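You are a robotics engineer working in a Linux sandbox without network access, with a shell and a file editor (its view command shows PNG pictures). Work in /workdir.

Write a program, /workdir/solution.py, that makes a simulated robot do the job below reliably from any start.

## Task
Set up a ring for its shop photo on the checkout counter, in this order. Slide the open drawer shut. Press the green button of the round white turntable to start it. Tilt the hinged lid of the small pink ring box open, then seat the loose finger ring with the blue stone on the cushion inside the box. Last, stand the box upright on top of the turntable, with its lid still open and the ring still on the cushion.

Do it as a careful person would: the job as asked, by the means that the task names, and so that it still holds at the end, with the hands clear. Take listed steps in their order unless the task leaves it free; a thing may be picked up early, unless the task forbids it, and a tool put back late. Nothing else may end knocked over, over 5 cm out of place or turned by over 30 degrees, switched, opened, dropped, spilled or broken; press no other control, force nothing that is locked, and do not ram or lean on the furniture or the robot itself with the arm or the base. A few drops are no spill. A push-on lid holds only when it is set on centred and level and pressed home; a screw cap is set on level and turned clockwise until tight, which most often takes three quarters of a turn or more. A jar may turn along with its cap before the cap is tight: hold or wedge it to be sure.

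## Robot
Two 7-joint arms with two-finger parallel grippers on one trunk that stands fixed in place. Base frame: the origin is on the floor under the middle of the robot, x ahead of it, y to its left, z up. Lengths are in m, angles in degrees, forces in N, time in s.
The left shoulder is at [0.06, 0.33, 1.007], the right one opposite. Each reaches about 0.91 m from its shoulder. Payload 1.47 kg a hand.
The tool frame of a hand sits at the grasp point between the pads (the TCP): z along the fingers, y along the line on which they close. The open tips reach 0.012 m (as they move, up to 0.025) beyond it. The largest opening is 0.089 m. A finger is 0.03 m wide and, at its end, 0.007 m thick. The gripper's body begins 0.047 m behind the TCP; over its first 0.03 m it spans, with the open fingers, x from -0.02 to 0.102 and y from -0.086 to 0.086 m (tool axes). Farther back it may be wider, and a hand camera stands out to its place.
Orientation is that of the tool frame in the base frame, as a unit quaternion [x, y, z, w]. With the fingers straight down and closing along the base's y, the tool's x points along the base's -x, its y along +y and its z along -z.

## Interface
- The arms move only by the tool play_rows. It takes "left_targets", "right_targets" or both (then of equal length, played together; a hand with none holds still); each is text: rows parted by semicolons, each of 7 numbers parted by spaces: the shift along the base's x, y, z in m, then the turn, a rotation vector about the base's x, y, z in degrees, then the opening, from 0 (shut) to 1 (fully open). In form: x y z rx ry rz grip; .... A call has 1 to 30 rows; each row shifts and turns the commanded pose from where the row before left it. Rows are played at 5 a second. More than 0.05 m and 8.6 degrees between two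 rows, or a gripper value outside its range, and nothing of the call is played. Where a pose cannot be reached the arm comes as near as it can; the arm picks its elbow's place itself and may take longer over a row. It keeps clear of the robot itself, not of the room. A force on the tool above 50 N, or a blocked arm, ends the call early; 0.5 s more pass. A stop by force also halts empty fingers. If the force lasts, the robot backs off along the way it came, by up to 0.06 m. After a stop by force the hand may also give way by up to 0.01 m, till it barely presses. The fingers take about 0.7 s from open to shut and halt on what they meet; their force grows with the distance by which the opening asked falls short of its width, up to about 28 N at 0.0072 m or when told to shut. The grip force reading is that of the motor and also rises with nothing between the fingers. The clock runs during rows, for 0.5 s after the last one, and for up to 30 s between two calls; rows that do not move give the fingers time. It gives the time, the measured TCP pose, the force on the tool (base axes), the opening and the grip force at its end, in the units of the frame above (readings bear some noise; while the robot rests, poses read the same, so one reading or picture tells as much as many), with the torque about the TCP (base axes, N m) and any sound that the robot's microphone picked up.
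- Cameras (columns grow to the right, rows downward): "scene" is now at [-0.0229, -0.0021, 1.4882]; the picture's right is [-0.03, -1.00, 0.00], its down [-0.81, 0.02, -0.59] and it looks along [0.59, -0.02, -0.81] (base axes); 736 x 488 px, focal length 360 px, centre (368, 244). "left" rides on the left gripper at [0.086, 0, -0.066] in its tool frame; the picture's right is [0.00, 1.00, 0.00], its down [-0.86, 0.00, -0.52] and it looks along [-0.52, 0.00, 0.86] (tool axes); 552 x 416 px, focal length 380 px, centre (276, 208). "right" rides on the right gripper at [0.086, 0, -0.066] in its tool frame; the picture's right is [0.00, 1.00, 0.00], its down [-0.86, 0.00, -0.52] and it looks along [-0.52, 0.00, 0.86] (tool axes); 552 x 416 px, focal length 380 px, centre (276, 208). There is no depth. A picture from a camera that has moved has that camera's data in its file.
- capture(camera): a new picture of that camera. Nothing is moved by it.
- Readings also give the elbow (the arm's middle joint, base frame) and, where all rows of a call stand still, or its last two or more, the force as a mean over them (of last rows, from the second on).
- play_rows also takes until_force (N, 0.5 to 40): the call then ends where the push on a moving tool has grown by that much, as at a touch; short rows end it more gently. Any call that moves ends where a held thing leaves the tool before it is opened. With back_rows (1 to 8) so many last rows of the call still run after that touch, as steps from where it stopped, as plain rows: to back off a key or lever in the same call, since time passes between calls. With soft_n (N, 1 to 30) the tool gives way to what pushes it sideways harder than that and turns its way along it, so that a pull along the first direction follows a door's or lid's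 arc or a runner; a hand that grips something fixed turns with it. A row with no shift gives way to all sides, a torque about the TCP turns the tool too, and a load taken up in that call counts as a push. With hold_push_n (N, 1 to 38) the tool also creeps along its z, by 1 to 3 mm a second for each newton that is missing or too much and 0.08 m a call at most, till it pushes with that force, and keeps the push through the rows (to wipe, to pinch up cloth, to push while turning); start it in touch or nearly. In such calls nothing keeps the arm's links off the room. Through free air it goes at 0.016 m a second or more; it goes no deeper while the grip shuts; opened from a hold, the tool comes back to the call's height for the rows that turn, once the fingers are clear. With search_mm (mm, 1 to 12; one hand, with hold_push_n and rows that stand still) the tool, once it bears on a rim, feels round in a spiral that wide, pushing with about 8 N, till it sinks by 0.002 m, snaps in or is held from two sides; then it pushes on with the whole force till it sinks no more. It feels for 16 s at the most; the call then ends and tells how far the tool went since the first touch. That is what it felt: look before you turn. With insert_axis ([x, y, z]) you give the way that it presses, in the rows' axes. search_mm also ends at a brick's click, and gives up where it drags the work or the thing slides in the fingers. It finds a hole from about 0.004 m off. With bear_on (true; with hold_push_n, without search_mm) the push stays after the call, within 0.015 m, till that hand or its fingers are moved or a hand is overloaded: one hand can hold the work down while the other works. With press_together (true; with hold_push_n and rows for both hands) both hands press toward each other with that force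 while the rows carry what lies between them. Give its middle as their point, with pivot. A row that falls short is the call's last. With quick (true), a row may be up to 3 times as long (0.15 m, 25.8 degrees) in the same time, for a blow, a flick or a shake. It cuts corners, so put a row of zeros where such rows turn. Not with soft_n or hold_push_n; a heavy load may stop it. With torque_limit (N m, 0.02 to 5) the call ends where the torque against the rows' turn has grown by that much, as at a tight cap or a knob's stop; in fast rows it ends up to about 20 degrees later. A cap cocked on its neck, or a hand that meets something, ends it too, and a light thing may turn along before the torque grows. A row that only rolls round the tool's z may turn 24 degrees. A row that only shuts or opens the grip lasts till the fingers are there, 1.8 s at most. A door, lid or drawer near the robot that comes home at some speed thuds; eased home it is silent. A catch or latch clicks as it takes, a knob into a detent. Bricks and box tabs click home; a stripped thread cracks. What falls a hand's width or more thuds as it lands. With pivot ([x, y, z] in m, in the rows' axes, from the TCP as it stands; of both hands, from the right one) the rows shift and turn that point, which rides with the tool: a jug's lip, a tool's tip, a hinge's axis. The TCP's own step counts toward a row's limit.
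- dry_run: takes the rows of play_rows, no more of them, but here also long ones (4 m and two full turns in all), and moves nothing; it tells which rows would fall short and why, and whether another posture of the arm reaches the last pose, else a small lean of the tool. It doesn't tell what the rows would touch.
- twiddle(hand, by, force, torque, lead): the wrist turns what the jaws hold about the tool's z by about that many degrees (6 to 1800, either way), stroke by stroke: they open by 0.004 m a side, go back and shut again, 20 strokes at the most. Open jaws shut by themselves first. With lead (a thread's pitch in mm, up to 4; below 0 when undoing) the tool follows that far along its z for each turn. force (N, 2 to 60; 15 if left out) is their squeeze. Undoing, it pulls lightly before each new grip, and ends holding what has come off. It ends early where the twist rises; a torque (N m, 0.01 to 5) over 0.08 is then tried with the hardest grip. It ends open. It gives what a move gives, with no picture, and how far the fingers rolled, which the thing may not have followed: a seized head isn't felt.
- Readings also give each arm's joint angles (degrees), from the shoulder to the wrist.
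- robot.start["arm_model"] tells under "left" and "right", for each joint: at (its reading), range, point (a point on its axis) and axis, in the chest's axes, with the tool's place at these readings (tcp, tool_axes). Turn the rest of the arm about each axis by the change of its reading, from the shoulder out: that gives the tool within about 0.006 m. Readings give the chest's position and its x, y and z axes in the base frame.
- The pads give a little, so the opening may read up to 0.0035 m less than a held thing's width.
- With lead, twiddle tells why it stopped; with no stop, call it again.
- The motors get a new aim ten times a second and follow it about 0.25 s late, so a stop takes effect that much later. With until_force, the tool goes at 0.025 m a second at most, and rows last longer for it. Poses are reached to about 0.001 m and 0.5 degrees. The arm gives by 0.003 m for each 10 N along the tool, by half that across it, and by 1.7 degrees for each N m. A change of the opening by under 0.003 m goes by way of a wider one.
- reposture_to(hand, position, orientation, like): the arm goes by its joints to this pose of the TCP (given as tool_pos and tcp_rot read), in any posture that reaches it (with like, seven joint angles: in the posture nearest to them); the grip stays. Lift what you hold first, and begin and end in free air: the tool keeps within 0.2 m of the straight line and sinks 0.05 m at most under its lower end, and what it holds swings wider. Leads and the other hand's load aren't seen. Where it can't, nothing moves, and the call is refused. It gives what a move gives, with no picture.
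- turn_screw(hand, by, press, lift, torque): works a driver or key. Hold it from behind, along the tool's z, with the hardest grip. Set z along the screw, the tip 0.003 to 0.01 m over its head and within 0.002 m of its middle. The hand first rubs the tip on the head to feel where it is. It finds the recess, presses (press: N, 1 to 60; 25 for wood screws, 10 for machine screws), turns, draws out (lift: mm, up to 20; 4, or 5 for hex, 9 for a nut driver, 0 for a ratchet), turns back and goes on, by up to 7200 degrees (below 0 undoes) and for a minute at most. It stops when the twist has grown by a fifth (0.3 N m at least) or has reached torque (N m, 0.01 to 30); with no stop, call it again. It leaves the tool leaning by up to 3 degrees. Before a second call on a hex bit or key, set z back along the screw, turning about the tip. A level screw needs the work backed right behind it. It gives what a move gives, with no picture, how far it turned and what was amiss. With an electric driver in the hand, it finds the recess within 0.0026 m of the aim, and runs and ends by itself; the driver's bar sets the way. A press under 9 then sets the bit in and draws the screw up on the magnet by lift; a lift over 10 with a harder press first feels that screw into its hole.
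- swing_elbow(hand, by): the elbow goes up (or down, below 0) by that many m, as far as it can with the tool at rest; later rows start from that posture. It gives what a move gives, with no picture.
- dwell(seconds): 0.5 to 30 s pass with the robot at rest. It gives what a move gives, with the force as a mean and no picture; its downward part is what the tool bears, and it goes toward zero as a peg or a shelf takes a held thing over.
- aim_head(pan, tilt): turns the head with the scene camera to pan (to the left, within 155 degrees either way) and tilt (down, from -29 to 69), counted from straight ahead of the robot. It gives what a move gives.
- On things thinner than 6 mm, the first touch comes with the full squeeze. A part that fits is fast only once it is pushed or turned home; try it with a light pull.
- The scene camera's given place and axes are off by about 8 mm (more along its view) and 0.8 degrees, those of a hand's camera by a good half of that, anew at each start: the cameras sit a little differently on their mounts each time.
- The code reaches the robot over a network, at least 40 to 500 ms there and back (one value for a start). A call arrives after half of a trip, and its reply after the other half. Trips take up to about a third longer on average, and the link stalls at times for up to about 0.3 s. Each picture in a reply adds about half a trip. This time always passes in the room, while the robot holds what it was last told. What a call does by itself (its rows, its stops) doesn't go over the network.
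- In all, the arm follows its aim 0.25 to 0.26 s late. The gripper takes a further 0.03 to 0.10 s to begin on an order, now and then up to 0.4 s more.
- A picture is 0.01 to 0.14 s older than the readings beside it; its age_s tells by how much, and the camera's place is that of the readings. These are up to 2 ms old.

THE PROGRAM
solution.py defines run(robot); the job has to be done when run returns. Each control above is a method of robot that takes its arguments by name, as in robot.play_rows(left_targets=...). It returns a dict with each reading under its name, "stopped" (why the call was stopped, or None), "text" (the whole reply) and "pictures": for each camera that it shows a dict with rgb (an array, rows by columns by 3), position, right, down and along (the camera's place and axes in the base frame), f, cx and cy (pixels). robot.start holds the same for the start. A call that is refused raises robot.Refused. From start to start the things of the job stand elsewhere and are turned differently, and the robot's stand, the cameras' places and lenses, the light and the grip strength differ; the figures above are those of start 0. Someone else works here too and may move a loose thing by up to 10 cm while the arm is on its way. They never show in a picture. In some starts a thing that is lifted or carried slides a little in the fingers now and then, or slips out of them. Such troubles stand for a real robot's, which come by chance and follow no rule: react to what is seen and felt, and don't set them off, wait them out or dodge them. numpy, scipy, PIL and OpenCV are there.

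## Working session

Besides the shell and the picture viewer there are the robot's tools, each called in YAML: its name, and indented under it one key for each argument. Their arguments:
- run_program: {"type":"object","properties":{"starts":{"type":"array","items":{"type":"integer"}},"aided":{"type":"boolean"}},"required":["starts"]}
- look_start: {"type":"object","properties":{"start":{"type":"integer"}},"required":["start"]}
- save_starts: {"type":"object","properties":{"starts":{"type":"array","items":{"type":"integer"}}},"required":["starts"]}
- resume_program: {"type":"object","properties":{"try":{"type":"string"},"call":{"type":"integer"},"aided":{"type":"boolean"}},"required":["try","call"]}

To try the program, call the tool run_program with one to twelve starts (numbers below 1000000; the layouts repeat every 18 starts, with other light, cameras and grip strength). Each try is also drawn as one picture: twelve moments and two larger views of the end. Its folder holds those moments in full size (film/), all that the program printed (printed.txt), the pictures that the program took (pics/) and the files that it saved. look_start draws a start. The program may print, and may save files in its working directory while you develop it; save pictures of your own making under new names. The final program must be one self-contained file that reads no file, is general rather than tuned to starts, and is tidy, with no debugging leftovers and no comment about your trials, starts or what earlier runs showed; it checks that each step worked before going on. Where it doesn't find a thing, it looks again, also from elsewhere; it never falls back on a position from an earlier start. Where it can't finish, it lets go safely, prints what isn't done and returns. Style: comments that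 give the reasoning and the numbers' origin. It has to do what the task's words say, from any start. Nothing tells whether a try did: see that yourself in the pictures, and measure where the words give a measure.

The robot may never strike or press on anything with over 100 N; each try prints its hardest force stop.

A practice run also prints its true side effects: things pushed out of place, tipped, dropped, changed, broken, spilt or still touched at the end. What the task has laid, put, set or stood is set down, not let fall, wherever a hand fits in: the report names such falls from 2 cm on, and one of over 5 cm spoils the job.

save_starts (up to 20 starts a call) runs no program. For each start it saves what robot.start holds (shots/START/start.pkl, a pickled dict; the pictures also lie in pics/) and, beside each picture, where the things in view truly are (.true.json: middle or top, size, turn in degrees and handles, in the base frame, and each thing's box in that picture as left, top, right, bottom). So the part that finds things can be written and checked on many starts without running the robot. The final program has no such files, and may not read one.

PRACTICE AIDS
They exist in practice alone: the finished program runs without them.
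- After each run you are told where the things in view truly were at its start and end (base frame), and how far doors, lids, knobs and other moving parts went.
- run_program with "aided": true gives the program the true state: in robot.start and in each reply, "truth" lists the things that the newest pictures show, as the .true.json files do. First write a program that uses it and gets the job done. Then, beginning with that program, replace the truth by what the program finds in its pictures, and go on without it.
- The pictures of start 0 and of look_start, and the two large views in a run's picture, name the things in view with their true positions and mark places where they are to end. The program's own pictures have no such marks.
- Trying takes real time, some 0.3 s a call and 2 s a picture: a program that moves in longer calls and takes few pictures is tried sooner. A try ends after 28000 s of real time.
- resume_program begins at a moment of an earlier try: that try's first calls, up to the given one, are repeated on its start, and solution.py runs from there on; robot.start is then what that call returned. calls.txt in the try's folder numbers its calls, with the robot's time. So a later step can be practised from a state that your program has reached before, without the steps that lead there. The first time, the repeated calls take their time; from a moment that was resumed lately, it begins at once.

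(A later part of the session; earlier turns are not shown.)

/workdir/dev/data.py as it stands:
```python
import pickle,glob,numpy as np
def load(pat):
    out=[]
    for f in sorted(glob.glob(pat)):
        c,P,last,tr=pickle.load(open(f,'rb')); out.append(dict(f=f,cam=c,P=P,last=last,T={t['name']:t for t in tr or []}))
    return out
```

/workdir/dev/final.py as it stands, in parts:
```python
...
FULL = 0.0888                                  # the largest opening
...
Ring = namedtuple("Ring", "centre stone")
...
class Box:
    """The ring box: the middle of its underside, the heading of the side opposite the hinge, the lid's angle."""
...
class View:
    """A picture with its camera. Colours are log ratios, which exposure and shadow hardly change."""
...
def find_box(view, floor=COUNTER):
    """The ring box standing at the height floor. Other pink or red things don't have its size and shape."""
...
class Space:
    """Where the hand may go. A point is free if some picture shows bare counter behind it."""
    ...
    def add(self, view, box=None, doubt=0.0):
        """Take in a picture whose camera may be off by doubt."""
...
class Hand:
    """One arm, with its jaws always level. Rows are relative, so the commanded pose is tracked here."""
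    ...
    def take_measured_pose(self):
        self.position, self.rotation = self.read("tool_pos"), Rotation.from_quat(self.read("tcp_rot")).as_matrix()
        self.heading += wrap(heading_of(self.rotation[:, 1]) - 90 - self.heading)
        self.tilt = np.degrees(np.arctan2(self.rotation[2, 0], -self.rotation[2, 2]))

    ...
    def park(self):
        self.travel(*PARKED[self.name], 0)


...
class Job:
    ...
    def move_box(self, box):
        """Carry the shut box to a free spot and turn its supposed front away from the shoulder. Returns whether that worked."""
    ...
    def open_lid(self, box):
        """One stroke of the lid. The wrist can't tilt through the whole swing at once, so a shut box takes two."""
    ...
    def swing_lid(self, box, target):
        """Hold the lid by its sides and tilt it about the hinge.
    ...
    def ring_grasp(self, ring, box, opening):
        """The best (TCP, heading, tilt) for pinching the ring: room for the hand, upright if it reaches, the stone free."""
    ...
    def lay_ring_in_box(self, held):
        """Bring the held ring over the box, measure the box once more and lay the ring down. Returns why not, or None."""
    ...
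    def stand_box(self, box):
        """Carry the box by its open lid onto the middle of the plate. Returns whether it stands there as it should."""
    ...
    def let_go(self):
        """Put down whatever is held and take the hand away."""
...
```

run_program:
  starts: [100,103,106,110,114,119]

```text
start 100: the program crashed; ended at 0 s after 2 calls; force stops 0; side effects: none; picture: runs/010_start100/film.png
truly, at the start (base frame, m): earring cards drawer middle [0.462, 0.047, 0.739], slid to 0.12 (shut 0.0, open 0.338); photo turntable button middle [0.617, 0.05, 0.88], slid to -0.0 (shut 0.0, open 0.002); pink ring box lid middle [0.474, 0.052, 0.895], turned to -0.0 degrees (shut 0.0, open 95.0); blue solitaire ring middle [0.51, -0.146, 0.863], turned 167.0 degrees; pink ring box cushion top [0.474, 0.052, 0.882], turned 116.0 degrees; ring box middle [0.474, 0.052, 0.871], turned 116.0 degrees; photo turntable top [0.72, 0.05, 0.91], turned -90.0 degrees; rubber stamp middle [0.49, 0.25, 0.899], turned -90.0 degrees; earring sleeve middle [0.46, -0.23, 0.862], turned -90.0 degrees; earring sleeve middle [0.46, -0.33, 0.862], turned -90.0 degrees; ink pad middle [0.62, 0.25, 0.868], turned -90.0 degrees; blank gift card middle [0.49, 0.39, 0.86], turned -90.0 degrees; flower earring card middle [0.35, 0.14, 0.742], turned -90.0 degrees; stud earring card middle [0.35, 0.202, 0.742], turned -90.0 degrees; star earring card middle [0.42, 0.14, 0.742], turned -90.0 degrees; kite earring card middle [0.42, 0.202, 0.742], turned -90.0 degrees
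truly, at the end (base frame, m): earring cards drawer middle [0.462, 0.047, 0.739], slid to 0.12 (shut 0.0, open 0.338); photo turntable button middle [0.617, 0.05, 0.88], slid to -0.0 (shut 0.0, open 0.002); pink ring box lid middle [0.474, 0.052, 0.895], turned to -0.0 degrees (shut 0.0, open 95.0); blue solitaire ring middle [0.51, -0.146, 0.863], turned 167.0 degrees; pink ring box cushion top [0.474, 0.052, 0.882], turned 116.0 degrees; ring box middle [0.474, 0.052, 0.871], turned 116.0 degrees; photo turntable top [0.72, 0.05, 0.91], turned -90.0 degrees; rubber stamp middle [0.49, 0.25, 0.899], turned -90.0 degrees; earring sleeve middle [0.46, -0.23, 0.862], turned -90.0 degrees; earring sleeve middle [0.46, -0.33, 0.862], turned -90.0 degrees; ink pad middle [0.62, 0.25, 0.868], turned -90.0 degrees; blank gift card middle [0.49, 0.39, 0.86], turned -90.0 degrees; flower earring card middle [0.35, 0.14, 0.742], turned -90.0 degrees; stud earring card middle [0.35, 0.202, 0.742], turned -90.0 degrees; star earring card middle [0.42, 0.14, 0.742], turned -90.0 degrees; kite earring card middle [0.42, 0.202, 0.742], turned -90.0 degrees
truly, parts that move: earring cards drawer slides from 0 (shut) to 338 (open) mm: 120 at the start, 120 to 120 on the way, 120 at the end; photo turntable button slides from 0 (shut) to 2 (open) mm: -0 at the start, -0 to -0 on the way, -0 at the end; pink ring box lid turns from 0 (shut) to 95 (open) degrees: -0 at the start, -0 to -0 on the way, -0 at the end
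~~^^^^^^^^^^^^^^^^^^^^^^^^^^^^^^^^^^^^^^^^^^^^^^^^^^^^^^^^^^^^^^^^^^
  File "solution.py", line 499, in move
    return self.play(poses + poses[-1:] * rest, **options)
           ~~~~~~~~~^^^^^^^^^^^^^^^^^^^^^^^^^^^^^^^^^^^^^^
  File "solution.py", line 1068, in _p
    r=_play(s,poses,**k); m=s.read('tool_pos')
  File "solution.py", line 478, in play
    self.readings = self.robot.play_rows(**{f"{self.name}_targets": "; ".join(rows)}, **options)
                    ~~~~~~~~~~~~~~~~~~~~^^^^^^^^^^^^^^^^^^^^^^^^^^^^^^^^^^^^^^^^^^^^^^^^^^^^^^^^
    return self._answer()
           ~~~~~~~~~~~~^^
Refused: row 1 steps farther than a row can; nothing moved

During handling of the above exception, another exception occurred:

Traceback (most recent call last):
  File "solution.py", line 1043, in run
    job.let_go()
    ~~~~~~~~~~^^
  File "solution.py", line 1062, in w
    r=fn(*a,**k); _log('<<' if pre else '   .',name,'' if pre else _fmt(a),'=',_fmt(r)); return r
  File "solution.py", line 1033, in let_go
    hand.park()
    ~~~~~~~~~^^
  File "solution.py", line 545, in park
    self.travel(*PARKED[self.name], 0)
    ~~~~~~~~~~~^^^^^^^^^^^^^^^^^^^^^^^
  File "solution.py", line 506, in travel
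    return self.rise() or self.move(at(position, max(position[2], TRAVEL)), heading, tilt, rest=rest)
                          ~~~~~~~~~^^^^^^^^^^^^^^^^^^^^^^^^^^^^^^^^^^^^^^^^^^^^^^^^^^^^^^^^^^^^^^^^^^
  File "solution.py", line 499, in move
    return self.play(poses + poses[-1:] * rest, **options)
           ~~~~~~~~~^^^^^^^^^^^^^^^^^^^^^^^^^^^^^^^^^^^^^^
  File "solution.py", line 1068, in _p
    r=_play(s,poses,**k); m=s.read('tool_pos')
  File "solution.py", line 478, in play
    self.readings = self.robot.play_rows(**{f"{self.name}_targets": "; ".join(rows)}, **options)
                    ~~~~~~~~~~~~~~~~~~~~^^^^^^^^^^^^^^^^^^^^^^^^^^^^^^^^^^^^^^^^^^^^^^^^^^^^^^^^
Refused: row 1 steps farther than a row can; nothing moved

start 103: the program crashed; ended at 0 s after 2 calls; force stops 0; side effects: none; picture: runs/010_start103/film.png
truly, at the start (base frame, m): earring cards drawer middle [0.462, 0.047, 0.739], slid to 0.12 (shut 0.0, open 0.338); photo turntable button middle [0.617, 0.05, 0.88], slid to -0.0 (shut 0.0, open 0.002); pink ring box lid middle [0.494, 0.127, 0.895], turned to -0.0 degrees (shut 0.0, open 95.0); blue solitaire ring middle [0.608, -0.129, 0.863], turned -84.0 degrees; pink ring box cushion top [0.494, 0.127, 0.882], turned -147.0 degrees; ring box middle [0.494, 0.127, 0.871], turned -147.0 degrees; photo turntable top [0.72, 0.05, 0.91], turned -90.0 degrees; rubber stamp middle [0.49, 0.25, 0.899], turned -90.0 degrees; earring sleeve middle [0.46, -0.23, 0.862], turned -90.0 degrees; blank gift card middle [0.49, 0.39, 0.86], turned -90.0 degrees; bag sealer arm middle [0.675, -0.23, 0.996], turned to 24.0 degrees (shut 24.0, open -1.0); earring sleeve middle [0.46, -0.33, 0.862], turned -90.0 degrees;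 ink pad middle [0.62, 0.25, 0.868], turned -90.0 degrees; stud earring card middle [0.35, 0.202, 0.742], turned -90.0 degrees; two-bead earring card middle [0.35, 0.264, 0.742], turned -90.0 degrees; flower earring card middle [0.35, 0.14, 0.742], turned -90.0 degrees
truly, at the end (base frame, m): earring cards drawer middle [0.462, 0.047, 0.739], slid to 0.12 (shut 0.0, open 0.338); photo turntable button middle [0.617, 0.05, 0.88], slid to -0.0 (shut 0.0, open 0.002); pink ring box lid middle [0.494, 0.127, 0.895], turned to -0.0 degrees (shut 0.0, open 95.0); blue solitaire ring middle [0.608, -0.129, 0.863], turned -84.0 degrees; pink ring box cushion top [0.494, 0.127, 0.882], turned -147.0 degrees; ring box middle [0.494, 0.127, 0.871], turned -147.0 degrees; photo turntable top [0.72, 0.05, 0.91], turned -90.0 degrees; rubber stamp middle [0.49, 0.25, 0.899], turned -90.0 degrees; earring sleeve middle [0.46, -0.23, 0.862], turned -90.0 degrees; blank gift card middle [0.49, 0.39, 0.86], turned -90.0 degrees; bag sealer arm middle [0.675, -0.23, 0.996], turned to 24.0 degrees (shut 24.0, open -1.0); earring sleeve middle [0.46, -0.33, 0.862], turned -90.0 degrees; ink pad middle [0.62, 0.25, 0.868], turned -90.0 degrees; stud earring card middle [0.35, 0.202, 0.742], turned -90.0 degrees; two-bead earring card middle [0.35, 0.264, 0.742], turned -90.0 degrees; flower earring card middle [0.35, 0.14, 0.742], turned -90.0 degrees
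truly, parts that move: earring cards drawer slides from 0 (shut) to 338 (open) mm: 120 at the start, 120 to 120 on the way, 120 at the end; photo turntable button slides from 0 (shut) to 2 (open) mm: -0 at the start, -0 to -0 on the way, -0 at the end; pink ring box lid turns from 0 (shut) to 95 (open) degrees: -0 at the start, -0 to -0 on the way, -0 at the end; bag sealer arm turns from 24 (shut) to -1 (open) degrees: 24 at the start, 24 to 24 on the way, 24 at the end
~~^^^^^^^^^^^^^^^^^^^^^^^^^^^^^^^^^^^^^^^^^^^^^^^^^^^^^^^^^^^^^^^^^^
  File "solution.py", line 499, in move
    return self.play(poses + poses[-1:] * rest, **options)
           ~~~~~~~~~^^^^^^^^^^^^^^^^^^^^^^^^^^^^^^^^^^^^^^
  File "solution.py", line 1068, in _p
    r=_play(s,poses,**k); m=s.read('tool_pos')
  File "solution.py", line 478, in play
    self.readings = self.robot.play_rows(**{f"{self.name}_targets": "; ".join(rows)}, **options)
                    ~~~~~~~~~~~~~~~~~~~~^^^^^^^^^^^^^^^^^^^^^^^^^^^^^^^^^^^^^^^^^^^^^^^^^^^^^^^^
    return self._answer()
           ~~~~~~~~~~~~^^
Refused: row 1 steps farther than a row can; nothing moved

During handling of the above exception, another exception occurred:

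Traceback (most recent call last):
  File "solution.py", line 1043, in run
    job.let_go()
    ~~~~~~~~~~^^
  File "solution.py", line 1062, in w
    r=fn(*a,**k); _log('<<' if pre else '   .',name,'' if pre else _fmt(a),'=',_fmt(r)); return r
  File "solution.py", line 1033, in let_go
    hand.park()
    ~~~~~~~~~^^
  File "solution.py", line 545, in park
    self.travel(*PARKED[self.name], 0)
    ~~~~~~~~~~~^^^^^^^^^^^^^^^^^^^^^^^
  File "solution.py", line 506, in travel
    return self.rise() or self.move(at(position, max(position[2], TRAVEL)), heading, tilt, rest=rest)
                          ~~~~~~~~~^^^^^^^^^^^^^^^^^^^^^^^^^^^^^^^^^^^^^^^^^^^^^^^^^^^^^^^^^^^^^^^^^^
  File "solution.py", line 499, in move
    return self.play(poses + poses[-1:] * rest, **options)
           ~~~~~~~~~^^^^^^^^^^^^^^^^^^^^^^^^^^^^^^^^^^^^^^
  File "solution.py", line 1068, in _p
    r=_play(s,poses,**k); m=s.read('tool_pos')
  File "solution.py", line 478, in play
    self.readings = self.robot.play_rows(**{f"{self.name}_targets": "; ".join(rows)}, **options)
                    ~~~~~~~~~~~~~~~~~~~~^^^^^^^^^^^^^^^^^^^^^^^^^^^^^^^^^^^^^^^^^^^^^^^^^^^^^^^^
Refused: row 1 steps farther than a row can; nothing moved

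start 106: the program crashed; ended at 0 s after 2 calls; force stops 0; side effects: none; picture: runs/010_start106/film.png
truly, at the start (base frame, m): earring cards drawer middle [0.462, 0.047, 0.739], slid to 0.12 (shut 0.0, open 0.338); photo turntable button middle [0.617, 0.05, 0.88], slid to -0.0 (shut 0.0, open 0.002); pink ring box lid middle [0.575, 0.098, 0.895], turned to -0.0 degrees (shut 0.0, open 95.0); blue solitaire ring middle [0.492, 0.041, 0.863], turned -146.0 degrees; pink ring box cushion top [0.575, 0.098, 0.882], turned 12.0 degrees; ring box middle [0.575, 0.098, 0.871], turned 12.0 degrees; photo turntable top [0.72, 0.05, 0.91], turned -90.0 degrees; rubber stamp middle [0.49, 0.25, 0.899], turned -90.0 degrees; ink pad middle [0.62, 0.25, 0.868], turned -90.0 degrees; earring sleeve middle [0.46, -0.23, 0.862], turned -90.0 degrees; blank gift card middle [0.49, 0.39, 0.86], turned -90.0 degrees; bag sealer arm middle [0.675, -0.23, 0.996], turned to 24.0 degrees (shut 24.0, open -1.0); earring sleeve middle [0.46, -0.33, 0.862], turned -90.0 degrees; kite earring card middle [0.42, 0.202, 0.742], turned -90.0 degrees; star earring card middle [0.42, 0.14, 0.742], turned -90.0 degrees; three-bead earring card middle [0.42, 0.264, 0.742], turned -90.0 degrees
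truly, at the end (base frame, m): earring cards drawer middle [0.462, 0.047, 0.739], slid to 0.12 (shut 0.0, open 0.338); photo turntable button middle [0.617, 0.05, 0.88], slid to -0.0 (shut 0.0, open 0.002); pink ring box lid middle [0.575, 0.098, 0.895], turned to -0.0 degrees (shut 0.0, open 95.0); blue solitaire ring middle [0.492, 0.041, 0.863], turned -146.0 degrees; pink ring box cushion top [0.575, 0.098, 0.882], turned 12.0 degrees; ring box middle [0.575, 0.098, 0.871], turned 12.0 degrees; photo turntable top [0.72, 0.05, 0.91], turned -90.0 degrees; rubber stamp middle [0.49, 0.25, 0.899], turned -90.0 degrees; ink pad middle [0.62, 0.25, 0.868], turned -90.0 degrees; earring sleeve middle [0.46, -0.23, 0.862], turned -90.0 degrees; blank gift card middle [0.49, 0.39, 0.86], turned -90.0 degrees; bag sealer arm middle [0.675, -0.23, 0.996], turned to 24.0 degrees (shut 24.0, open -1.0); earring sleeve middle [0.46, -0.33, 0.862], turned -90.0 degrees; kite earring card middle [0.42, 0.202, 0.742], turned -90.0 degrees; star earring card middle [0.42, 0.14, 0.742], turned -90.0 degrees; three-bead earring card middle [0.42, 0.264, 0.742], turned -90.0 degrees
truly, parts that move: earring cards drawer slides from 0 (shut) to 338 (open) mm: 120 at the start, 120 to 120 on the way, 120 at the end; photo turntable button slides from 0 (shut) to 2 (open) mm: -0 at the start, -0 to -0 on the way, -0 at the end; pink ring box lid turns from 0 (shut) to 95 (open) degrees: -0 at the start, -0 to -0 on the way, -0 at the end; bag sealer arm turns from 24 (shut) to -1 (open) degrees: 24 at the start, 24 to 24 on the way, 24 at the end
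~~^^^^^^^^^^^^^^^^^^^^^^^^^^^^^^^^^^^^^^^^^^^^^^^^^^^^^^^^^^^^^^^^^^
  File "solution.py", line 499, in move
    return self.play(poses + poses[-1:] * rest, **options)
           ~~~~~~~~~^^^^^^^^^^^^^^^^^^^^^^^^^^^^^^^^^^^^^^
  File "solution.py", line 1068, in _p
    r=_play(s,poses,**k); m=s.read('tool_pos')
  File "solution.py", line 478, in play
    self.readings = self.robot.play_rows(**{f"{self.name}_targets": "; ".join(rows)}, **options)
                    ~~~~~~~~~~~~~~~~~~~~^^^^^^^^^^^^^^^^^^^^^^^^^^^^^^^^^^^^^^^^^^^^^^^^^^^^^^^^
    return self._answer()
           ~~~~~~~~~~~~^^
Refused: row 1 steps farther than a row can; nothing moved

During handling of the above exception, another exception occurred:

Traceback (most recent call last):
  File "solution.py", line 1043, in run
    job.let_go()
    ~~~~~~~~~~^^
  File "solution.py", line 1062, in w
    r=fn(*a,**k); _log('<<' if pre else '   .',name,'' if pre else _fmt(a),'=',_fmt(r)); return r
  File "solution.py", line 1033, in let_go
    hand.park()
    ~~~~~~~~~^^
  File "solution.py", line 545, in park
    self.travel(*PARKED[self.name], 0)
    ~~~~~~~~~~~^^^^^^^^^^^^^^^^^^^^^^^
  File "solution.py", line 506, in travel
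    return self.rise() or self.move(at(position, max(position[2], TRAVEL)), heading, tilt, rest=rest)
                          ~~~~~~~~~^^^^^^^^^^^^^^^^^^^^^^^^^^^^^^^^^^^^^^^^^^^^^^^^^^^^^^^^^^^^^^^^^^
  File "solution.py", line 499, in move
    return self.play(poses + poses[-1:] * rest, **options)
           ~~~~~~~~~^^^^^^^^^^^^^^^^^^^^^^^^^^^^^^^^^^^^^^
  File "solution.py", line 1068, in _p
    r=_play(s,poses,**k); m=s.read('tool_pos')
  File "solution.py", line 478, in play
    self.readings = self.robot.play_rows(**{f"{self.name}_targets": "; ".join(rows)}, **options)
                    ~~~~~~~~~~~~~~~~~~~~^^^^^^^^^^^^^^^^^^^^^^^^^^^^^^^^^^^^^^^^^^^^^^^^^^^^^^^^
Refused: row 1 steps farther than a row can; nothing moved

start 110: the program crashed; ended at 0 s after 2 calls; force stops 0; side effects: none; picture: runs/010_start110/film.png
truly, at the start (base frame, m): earring cards drawer middle [0.412, 0.047, 0.739], slid to 0.12 (shut 0.0, open 0.338); photo turntable button middle [0.567, 0.05, 0.88], slid to -0.0 (shut 0.0, open 0.002); pink ring box lid middle [0.432, -0.016, 0.895], turned to -0.0 degrees (shut 0.0, open 95.0); blue solitaire ring middle [0.728, -0.097, 0.863], turned -29.0 degrees; pink ring box cushion top [0.432, -0.016, 0.882], turned 91.0 degrees; ring box middle [0.432, -0.016, 0.871], turned 91.0 degrees; photo turntable top [0.67, 0.05, 0.91], turned -90.0 degrees; rubber stamp middle [0.44, 0.25, 0.899], turned -90.0 degrees; earring sleeve middle [0.41, -0.23, 0.862], turned -90.0 degrees; bag sealer arm middle [0.625, -0.23, 0.996], turned to 24.0 degrees (shut 24.0, open -1.0); earring sleeve middle [0.41, -0.33, 0.862], turned -90.0 degrees; ink pad middle [0.57, 0.25, 0.868], turned -90.0 degrees; blank gift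 card middle [0.44, 0.39, 0.86], turned -90.0 degrees; star earring card middle [0.37, 0.14, 0.742], turned -90.0 degrees; kite earring card middle [0.37, 0.202, 0.742], turned -90.0 degrees; bag sealer middle [0.65, -0.214, 0.907], turned -90.0 degrees
truly, at the end (base frame, m): earring cards drawer middle [0.412, 0.047, 0.739], slid to 0.12 (shut 0.0, open 0.338); photo turntable button middle [0.567, 0.05, 0.88], slid to -0.0 (shut 0.0, open 0.002); pink ring box lid middle [0.432, -0.016, 0.895], turned to -0.0 degrees (shut 0.0, open 95.0); blue solitaire ring middle [0.728, -0.097, 0.863], turned -29.0 degrees; pink ring box cushion top [0.432, -0.016, 0.882], turned 91.0 degrees; ring box middle [0.432, -0.016, 0.871], turned 91.0 degrees; photo turntable top [0.67, 0.05, 0.91], turned -90.0 degrees; rubber stamp middle [0.44, 0.25, 0.899], turned -90.0 degrees; earring sleeve middle [0.41, -0.23, 0.862], turned -90.0 degrees; bag sealer arm middle [0.625, -0.23, 0.996], turned to 24.0 degrees (shut 24.0, open -1.0); earring sleeve middle [0.41, -0.33, 0.862], turned -90.0 degrees; ink pad middle [0.57, 0.25, 0.868], turned -90.0 degrees; blank gift card middle [0.44, 0.39, 0.86], turned -90.0 degrees; star earring card middle [0.37, 0.14, 0.742], turned -90.0 degrees; kite earring card middle [0.37, 0.202, 0.742], turned -90.0 degrees; bag sealer middle [0.65, -0.214, 0.907], turned -90.0 degrees
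truly, parts that move: earring cards drawer slides from 0 (shut) to 338 (open) mm: 120 at the start, 120 to 120 on the way, 120 at the end; photo turntable button slides from 0 (shut) to 2 (open) mm: -0 at the start, -0 to -0 on the way, -0 at the end; pink ring box lid turns from 0 (shut) to 95 (open) degrees: -0 at the start, -0 to -0 on the way, -0 at the end; bag sealer arm turns from 24 (shut) to -1 (open) degrees: 24 at the start, 24 to 24 on the way, 24 at the end
~~^^^^^^^^^^^^^^^^^^^^^^^^^^^^^^^^^^^^^^^^^^^^^^^^^^^^^^^^^^^^^^^^^^
  File "solution.py", line 499, in move
    return self.play(poses + poses[-1:] * rest, **options)
           ~~~~~~~~~^^^^^^^^^^^^^^^^^^^^^^^^^^^^^^^^^^^^^^
  File "solution.py", line 1068, in _p
    r=_play(s,poses,**k); m=s.read('tool_pos')
  File "solution.py", line 478, in play
    self.readings = self.robot.play_rows(**{f"{self.name}_targets": "; ".join(rows)}, **options)
                    ~~~~~~~~~~~~~~~~~~~~^^^^^^^^^^^^^^^^^^^^^^^^^^^^^^^^^^^^^^^^^^^^^^^^^^^^^^^^
    return self._answer()
           ~~~~~~~~~~~~^^
Refused: row 1 steps farther than a row can; nothing moved

During handling of the above exception, another exception occurred:

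Traceback (most recent call last):
  File "solution.py", line 1043, in run
    job.let_go()
    ~~~~~~~~~~^^
  File "solution.py", line 1062, in w
    r=fn(*a,**k); _log('<<' if pre else '   .',name,'' if pre else _fmt(a),'=',_fmt(r)); return r
  File "solution.py", line 1033, in let_go
    hand.park()
    ~~~~~~~~~^^
  File "solution.py", line 545, in park
    self.travel(*PARKED[self.name], 0)
    ~~~~~~~~~~~^^^^^^^^^^^^^^^^^^^^^^^
  File "solution.py", line 506, in travel
    return self.rise() or self.move(at(position, max(position[2], TRAVEL)), heading, tilt, rest=rest)
                          ~~~~~~~~~^^^^^^^^^^^^^^^^^^^^^^^^^^^^^^^^^^^^^^^^^^^^^^^^^^^^^^^^^^^^^^^^^^
  File "solution.py", line 499, in move
    return self.play(poses + poses[-1:] * rest, **options)
           ~~~~~~~~~^^^^^^^^^^^^^^^^^^^^^^^^^^^^^^^^^^^^^^
  File "solution.py", line 1068, in _p
    r=_play(s,poses,**k); m=s.read('tool_pos')
  File "solution.py", line 478, in play
    self.readings = self.robot.play_rows(**{f"{self.name}_targets": "; ".join(rows)}, **options)
                    ~~~~~~~~~~~~~~~~~~~~^^^^^^^^^^^^^^^^^^^^^^^^^^^^^^^^^^^^^^^^^^^^^^^^^^^^^^^^
Refused: row 1 steps farther than a row can; nothing moved

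start 114: the program crashed; ended at 1 s after 2 calls; force stops 0; side effects: none; picture: runs/010_start114/film.png
truly, at the start (base frame, m): earring cards drawer middle [0.412, 0.047, 0.739], slid to 0.12 (shut 0.0, open 0.338); photo turntable button middle [0.567, 0.05, 0.88], slid to -0.0 (shut 0.0, open 0.002); pink ring box lid middle [0.465, 0.009, 0.895], turned to -0.0 degrees (shut 0.0, open 95.0); blue solitaire ring middle [0.74, -0.099, 0.863], turned -120.0 degrees; pink ring box cushion top [0.465, 0.009, 0.882], turned -130.0 degrees; ring box middle [0.465, 0.009, 0.871], turned -130.0 degrees; photo turntable top [0.67, 0.05, 0.91], turned -90.0 degrees; earring sleeve middle [0.41, -0.23, 0.862], turned -90.0 degrees; rubber stamp middle [0.44, 0.25, 0.899], turned -90.0 degrees; bag sealer arm middle [0.625, -0.23, 0.996], turned to 24.0 degrees (shut 24.0, open -1.0); earring sleeve middle [0.41, -0.33, 0.862], turned -90.0 degrees; ink pad middle [0.57, 0.25, 0.868], turned -90.0 degrees; blank gift card middle [0.44, 0.39, 0.86], turned -90.0 degrees; bag sealer middle [0.65, -0.214, 0.907], turned -90.0 degrees; oval drop earring card middle [0.37, -0.17, 0.742], turned -90.0 degrees; three-bead earring card middle [0.37, -0.108, 0.742], turned -90.0 degrees
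truly, at the end (base frame, m): earring cards drawer middle [0.412, 0.047, 0.739], slid to 0.12 (shut 0.0, open 0.338); photo turntable button middle [0.567, 0.05, 0.88], slid to -0.0 (shut 0.0, open 0.002); pink ring box lid middle [0.465, 0.009, 0.895], turned to -0.0 degrees (shut 0.0, open 95.0); blue solitaire ring middle [0.74, -0.099, 0.863], turned -120.0 degrees; pink ring box cushion top [0.465, 0.009, 0.882], turned -130.0 degrees; ring box middle [0.465, 0.009, 0.871], turned -130.0 degrees; photo turntable top [0.67, 0.05, 0.91], turned -90.0 degrees; earring sleeve middle [0.41, -0.23, 0.862], turned -90.0 degrees; rubber stamp middle [0.44, 0.25, 0.899], turned -90.0 degrees; bag sealer arm middle [0.625, -0.23, 0.996], turned to 24.0 degrees (shut 24.0, open -1.0); earring sleeve middle [0.41, -0.33, 0.862], turned -90.0 degrees; ink pad middle [0.57, 0.25, 0.868], turned -90.0 degrees; blank gift card middle [0.44, 0.39, 0.86], turned -90.0 degrees; bag sealer middle [0.65, -0.214, 0.907], turned -90.0 degrees; oval drop earring card middle [0.37, -0.17, 0.742], turned -90.0 degrees; three-bead earring card middle [0.37, -0.108, 0.742], turned -90.0 degrees
truly, parts that move: earring cards drawer slides from 0 (shut) to 338 (open) mm: 120 at the start, 120 to 120 on the way, 120 at the end; photo turntable button slides from 0 (shut) to 2 (open) mm: -0 at the start, -0 to -0 on the way, -0 at the end; pink ring box lid turns from 0 (shut) to 95 (open) degrees: -0 at the start, -0 to -0 on the way, -0 at the end; bag sealer arm turns from 24 (shut) to -1 (open) degrees: 24 at the start, 24 to 24 on the way, 24 at the end
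~~^^^^^^^^^^^^^^^^^^^^^^^^^^^^^^^^^^^^^^^^^^^^^^^^^^^^^^^^^^^^^^^^^^
  File "solution.py", line 499, in move
    return self.play(poses + poses[-1:] * rest, **options)
           ~~~~~~~~~^^^^^^^^^^^^^^^^^^^^^^^^^^^^^^^^^^^^^^
  File "solution.py", line 1068, in _p
    r=_play(s,poses,**k); m=s.read('tool_pos')
  File "solution.py", line 478, in play
    self.readings = self.robot.play_rows(**{f"{self.name}_targets": "; ".join(rows)}, **options)
                    ~~~~~~~~~~~~~~~~~~~~^^^^^^^^^^^^^^^^^^^^^^^^^^^^^^^^^^^^^^^^^^^^^^^^^^^^^^^^
    return self._answer()
           ~~~~~~~~~~~~^^
Refused: row 1 steps farther than a row can; nothing moved

During handling of the above exception, another exception occurred:

Traceback (most recent call last):
  File "solution.py", line 1043, in run
    job.let_go()
    ~~~~~~~~~~^^
  File "solution.py", line 1062, in w
    r=fn(*a,**k); _log('<<' if pre else '   .',name,'' if pre else _fmt(a),'=',_fmt(r)); return r
  File "solution.py", line 1033, in let_go
    hand.park()
    ~~~~~~~~~^^
  File "solution.py", line 545, in park
    self.travel(*PARKED[self.name], 0)
    ~~~~~~~~~~~^^^^^^^^^^^^^^^^^^^^^^^
  File "solution.py", line 506, in travel
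    return self.rise() or self.move(at(position, max(position[2], TRAVEL)), heading, tilt, rest=rest)
                          ~~~~~~~~~^^^^^^^^^^^^^^^^^^^^^^^^^^^^^^^^^^^^^^^^^^^^^^^^^^^^^^^^^^^^^^^^^^
  File "solution.py", line 499, in move
    return self.play(poses + poses[-1:] * rest, **options)
           ~~~~~~~~~^^^^^^^^^^^^^^^^^^^^^^^^^^^^^^^^^^^^^^
  File "solution.py", line 1068, in _p
    r=_play(s,poses,**k); m=s.read('tool_pos')
  File "solution.py", line 478, in play
    self.readings = self.robot.play_rows(**{f"{self.name}_targets": "; ".join(rows)}, **options)
                    ~~~~~~~~~~~~~~~~~~~~^^^^^^^^^^^^^^^^^^^^^^^^^^^^^^^^^^^^^^^^^^^^^^^^^^^^^^^^
Refused: row 1 steps farther than a row can; nothing moved

start 119: the program crashed; ended at 1 s after 2 calls; force stops 0; side effects: none; picture: runs/010_start119/film.png
truly, at the start (base frame, m): earring cards drawer middle [0.562, 0.047, 0.739], slid to 0.12 (shut 0.0, open 0.338); photo turntable button middle [0.717, 0.05, 0.88], slid to -0.0 (shut 0.0, open 0.002); pink ring box lid middle [0.565, -0.131, 0.895], turned to -0.0 degrees (shut 0.0, open 95.0); blue solitaire ring middle [0.638, -0.102, 0.863], turned 82.0 degrees; pink ring box cushion top [0.565, -0.131, 0.882], turned -70.0 degrees; ring box middle [0.565, -0.131, 0.871], turned -70.0 degrees; photo turntable top [0.82, 0.05, 0.91], turned -90.0 degrees; earring sleeve middle [0.56, -0.23, 0.862], turned -90.0 degrees; rubber stamp middle [0.59, 0.25, 0.899], turned -90.0 degrees; earring sleeve middle [0.56, -0.33, 0.862], turned -90.0 degrees; stud earring card middle [0.45, -0.17, 0.742], turned -90.0 degrees
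truly, at the end (base frame, m): earring cards drawer middle [0.562, 0.047, 0.739], slid to 0.12 (shut 0.0, open 0.338); photo turntable button middle [0.717, 0.05, 0.88], slid to -0.0 (shut 0.0, open 0.002); pink ring box lid middle [0.565, -0.131, 0.895], turned to -0.0 degrees (shut 0.0, open 95.0); blue solitaire ring middle [0.638, -0.102, 0.863], turned 82.0 degrees; pink ring box cushion top [0.565, -0.131, 0.882], turned -70.0 degrees; ring box middle [0.565, -0.131, 0.871], turned -70.0 degrees; photo turntable top [0.82, 0.05, 0.91], turned -90.0 degrees; earring sleeve middle [0.56, -0.23, 0.862], turned -90.0 degrees; rubber stamp middle [0.59, 0.25, 0.899], turned -90.0 degrees; earring sleeve middle [0.56, -0.33, 0.862], turned -90.0 degrees; stud earring card middle [0.45, -0.17, 0.742], turned -90.0 degrees
truly, parts that move: earring cards drawer slides from 0 (shut) to 338 (open) mm: 120 at the start, 120 to 120 on the way, 120 at the end; photo turntable button slides from 0 (shut) to 2 (open) mm: -0 at the start, -0 to -0 on the way, -0 at the end; pink ring box lid turns from 0 (shut) to 95 (open) degrees: -0 at the start, -0 to -0 on the way, -0 at the end
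~~^^^^^^^^^^^^^^^^^^^^^^^^^^^^^^^^^^^^^^^^^^^^^^^^^^^^^^^^^^^^^^^^^^
  File "solution.py", line 499, in move
    return self.play(poses + poses[-1:] * rest, **options)
           ~~~~~~~~~^^^^^^^^^^^^^^^^^^^^^^^^^^^^^^^^^^^^^^
  File "solution.py", line 1068, in _p
    r=_play(s,poses,**k); m=s.read('tool_pos')
  File "solution.py", line 478, in play
    self.readings = self.robot.play_rows(**{f"{self.name}_targets": "; ".join(rows)}, **options)
                    ~~~~~~~~~~~~~~~~~~~~^^^^^^^^^^^^^^^^^^^^^^^^^^^^^^^^^^^^^^^^^^^^^^^^^^^^^^^^
    return self._answer()
           ~~~~~~~~~~~~^^
Refused: row 1 steps farther than a row can; nothing moved

During handling of the above exception, another exception occurred:

Traceback (most recent call last):
  File "solution.py", line 1043, in run
    job.let_go()
    ~~~~~~~~~~^^
  File "solution.py", line 1062, in w
    r=fn(*a,**k); _log('<<' if pre else '   .',name,'' if pre else _fmt(a),'=',_fmt(r)); return r
  File "solution.py", line 1033, in let_go
    hand.park()
    ~~~~~~~~~^^
  File "solution.py", line 545, in park
    self.travel(*PARKED[self.name], 0)
    ~~~~~~~~~~~^^^^^^^^^^^^^^^^^^^^^^^
  File "solution.py", line 506, in travel
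    return self.rise() or self.move(at(position, max(position[2], TRAVEL)), heading, tilt, rest=rest)
                          ~~~~~~~~~^^^^^^^^^^^^^^^^^^^^^^^^^^^^^^^^^^^^^^^^^^^^^^^^^^^^^^^^^^^^^^^^^^
  File "solution.py", line 499, in move
    return self.play(poses + poses[-1:] * rest, **options)
           ~~~~~~~~~^^^^^^^^^^^^^^^^^^^^^^^^^^^^^^^^^^^^^^
  File "solution.py", line 1068, in _p
    r=_play(s,poses,**k); m=s.read('tool_pos')
  File "solution.py", line 478, in play
    self.readings = self.robot.play_rows(**{f"{self.name}_targets": "; ".join(rows)}, **options)
                    ~~~~~~~~~~~~~~~~~~~~^^^^^^^^^^^^^^^^^^^^^^^^^^^^^^^^^^^^^^^^^^^^^^^^^^^^^^^^
Refused: row 1 steps farther than a row can; nothing moved
```

```bash
cd /workdir && sed -i 's/heading_of(self.rotation\[:, 1\]) - 90 - self.heading/heading_of(self.rotation[:, 1]) + 90 - self.heading/' dev/final.py && cat dev/final.py dev/hook.py > solution.py && cat > dev/t14.py <<'E'
import sys,time,pickle; sys.path.insert(0,'dev')
from data import load
from final import *
# dry logic check with a robot that merely follows rows
class Rb:
    Refused=RuntimeError
    def __init__(s): s.start=pickle.load(open('shots/6/start.pkl','rb')); s.r={k:v for k,v in s.start.items() if k!='pictures'}; s.r['stopped']=None; s.r['right_mean force']=[0,0,5]
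    def play_rows(s,**k):
        n='left' if 'left_targets' in k else 'right'
        for row in k[n+'_targets'].split(';'):
            v=np.array(row.split(),float); assert np.linalg.norm(v[:3])<=.05 and np.linalg.norm(v[3:6])<=8.6 and 0<=v[6]<=1,v
            s.r[n+'_tool_pos']=np.array(s.r[n+'_tool_pos'])+v[:3]; s.r[n+'_tcp_rot']=(Rotation.from_rotvec(v[3:6],degrees=True)*Rotation.from_quat(s.r[n+'_tcp_rot'])).as_quat(); s.r[n+'_width']=max(v[6]*FULL,s.hold)
        return dict(s.r)
    def dwell(s,seconds): return dict(s.r)
    def capture(s,camera): return {**s.r,'pictures':{camera:D[s.pic]['P']}}
D={d['f'].split('_')[-1][:-4]:d for d in load('runs/008_start6/v*.pkl')}
rb=Rb(); rb.hold=.05; J=Job(rb); Hand(rb,'left',rb.start).park(); J.hand.park()
J.space=Space(.333,np.array([.67,.05,.91]))
for n in('survey','look0','look1','look2','button','tt1'): v=View(D[n]['P']); J.space.add(v,find_box(v),.006*(n=='survey'))
J.box=B=Box(np.array([.465,.009,.86]),-220.,0); J.ring=R=Ring(np.array([.74,-.099,.86]),150.)
t=time.time(); print(J.move_box(B),J.box.centre,J.front,time.time()-t)
rb.pic='peek'; J.swing_lid(J.box,58); rb.pic='boxheld'; J.swing_lid(J.box,58); print(J.front); J.box=Box(J.box.centre,32.,55.); J.open_lid(J.box); J.box=Box(J.box.centre,32.,95.)
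t=time.time(); print(J.ring_grasp(R,J.box,.038),time.time()-t)
rb.hold=.022; rb.pic='ringover'; print(J.lay_ring_in_box(np.array([0,0,.022])))
rb.hold=.05; rb.pic='done1'
try: print(J.stand_box(J.box))
except Trouble as e: print(e)
J.let_go()
E
python3 dev/t14.py
```

```text
True [0.428 0.01  0.86 ] 31.920876219933177 0.05537700653076172
211.92087621993318
(array([ 0.74131411, -0.09768589,  0.88776117]), 45, 20) 0.03998899459838867
None
the plate doesn't turn
```

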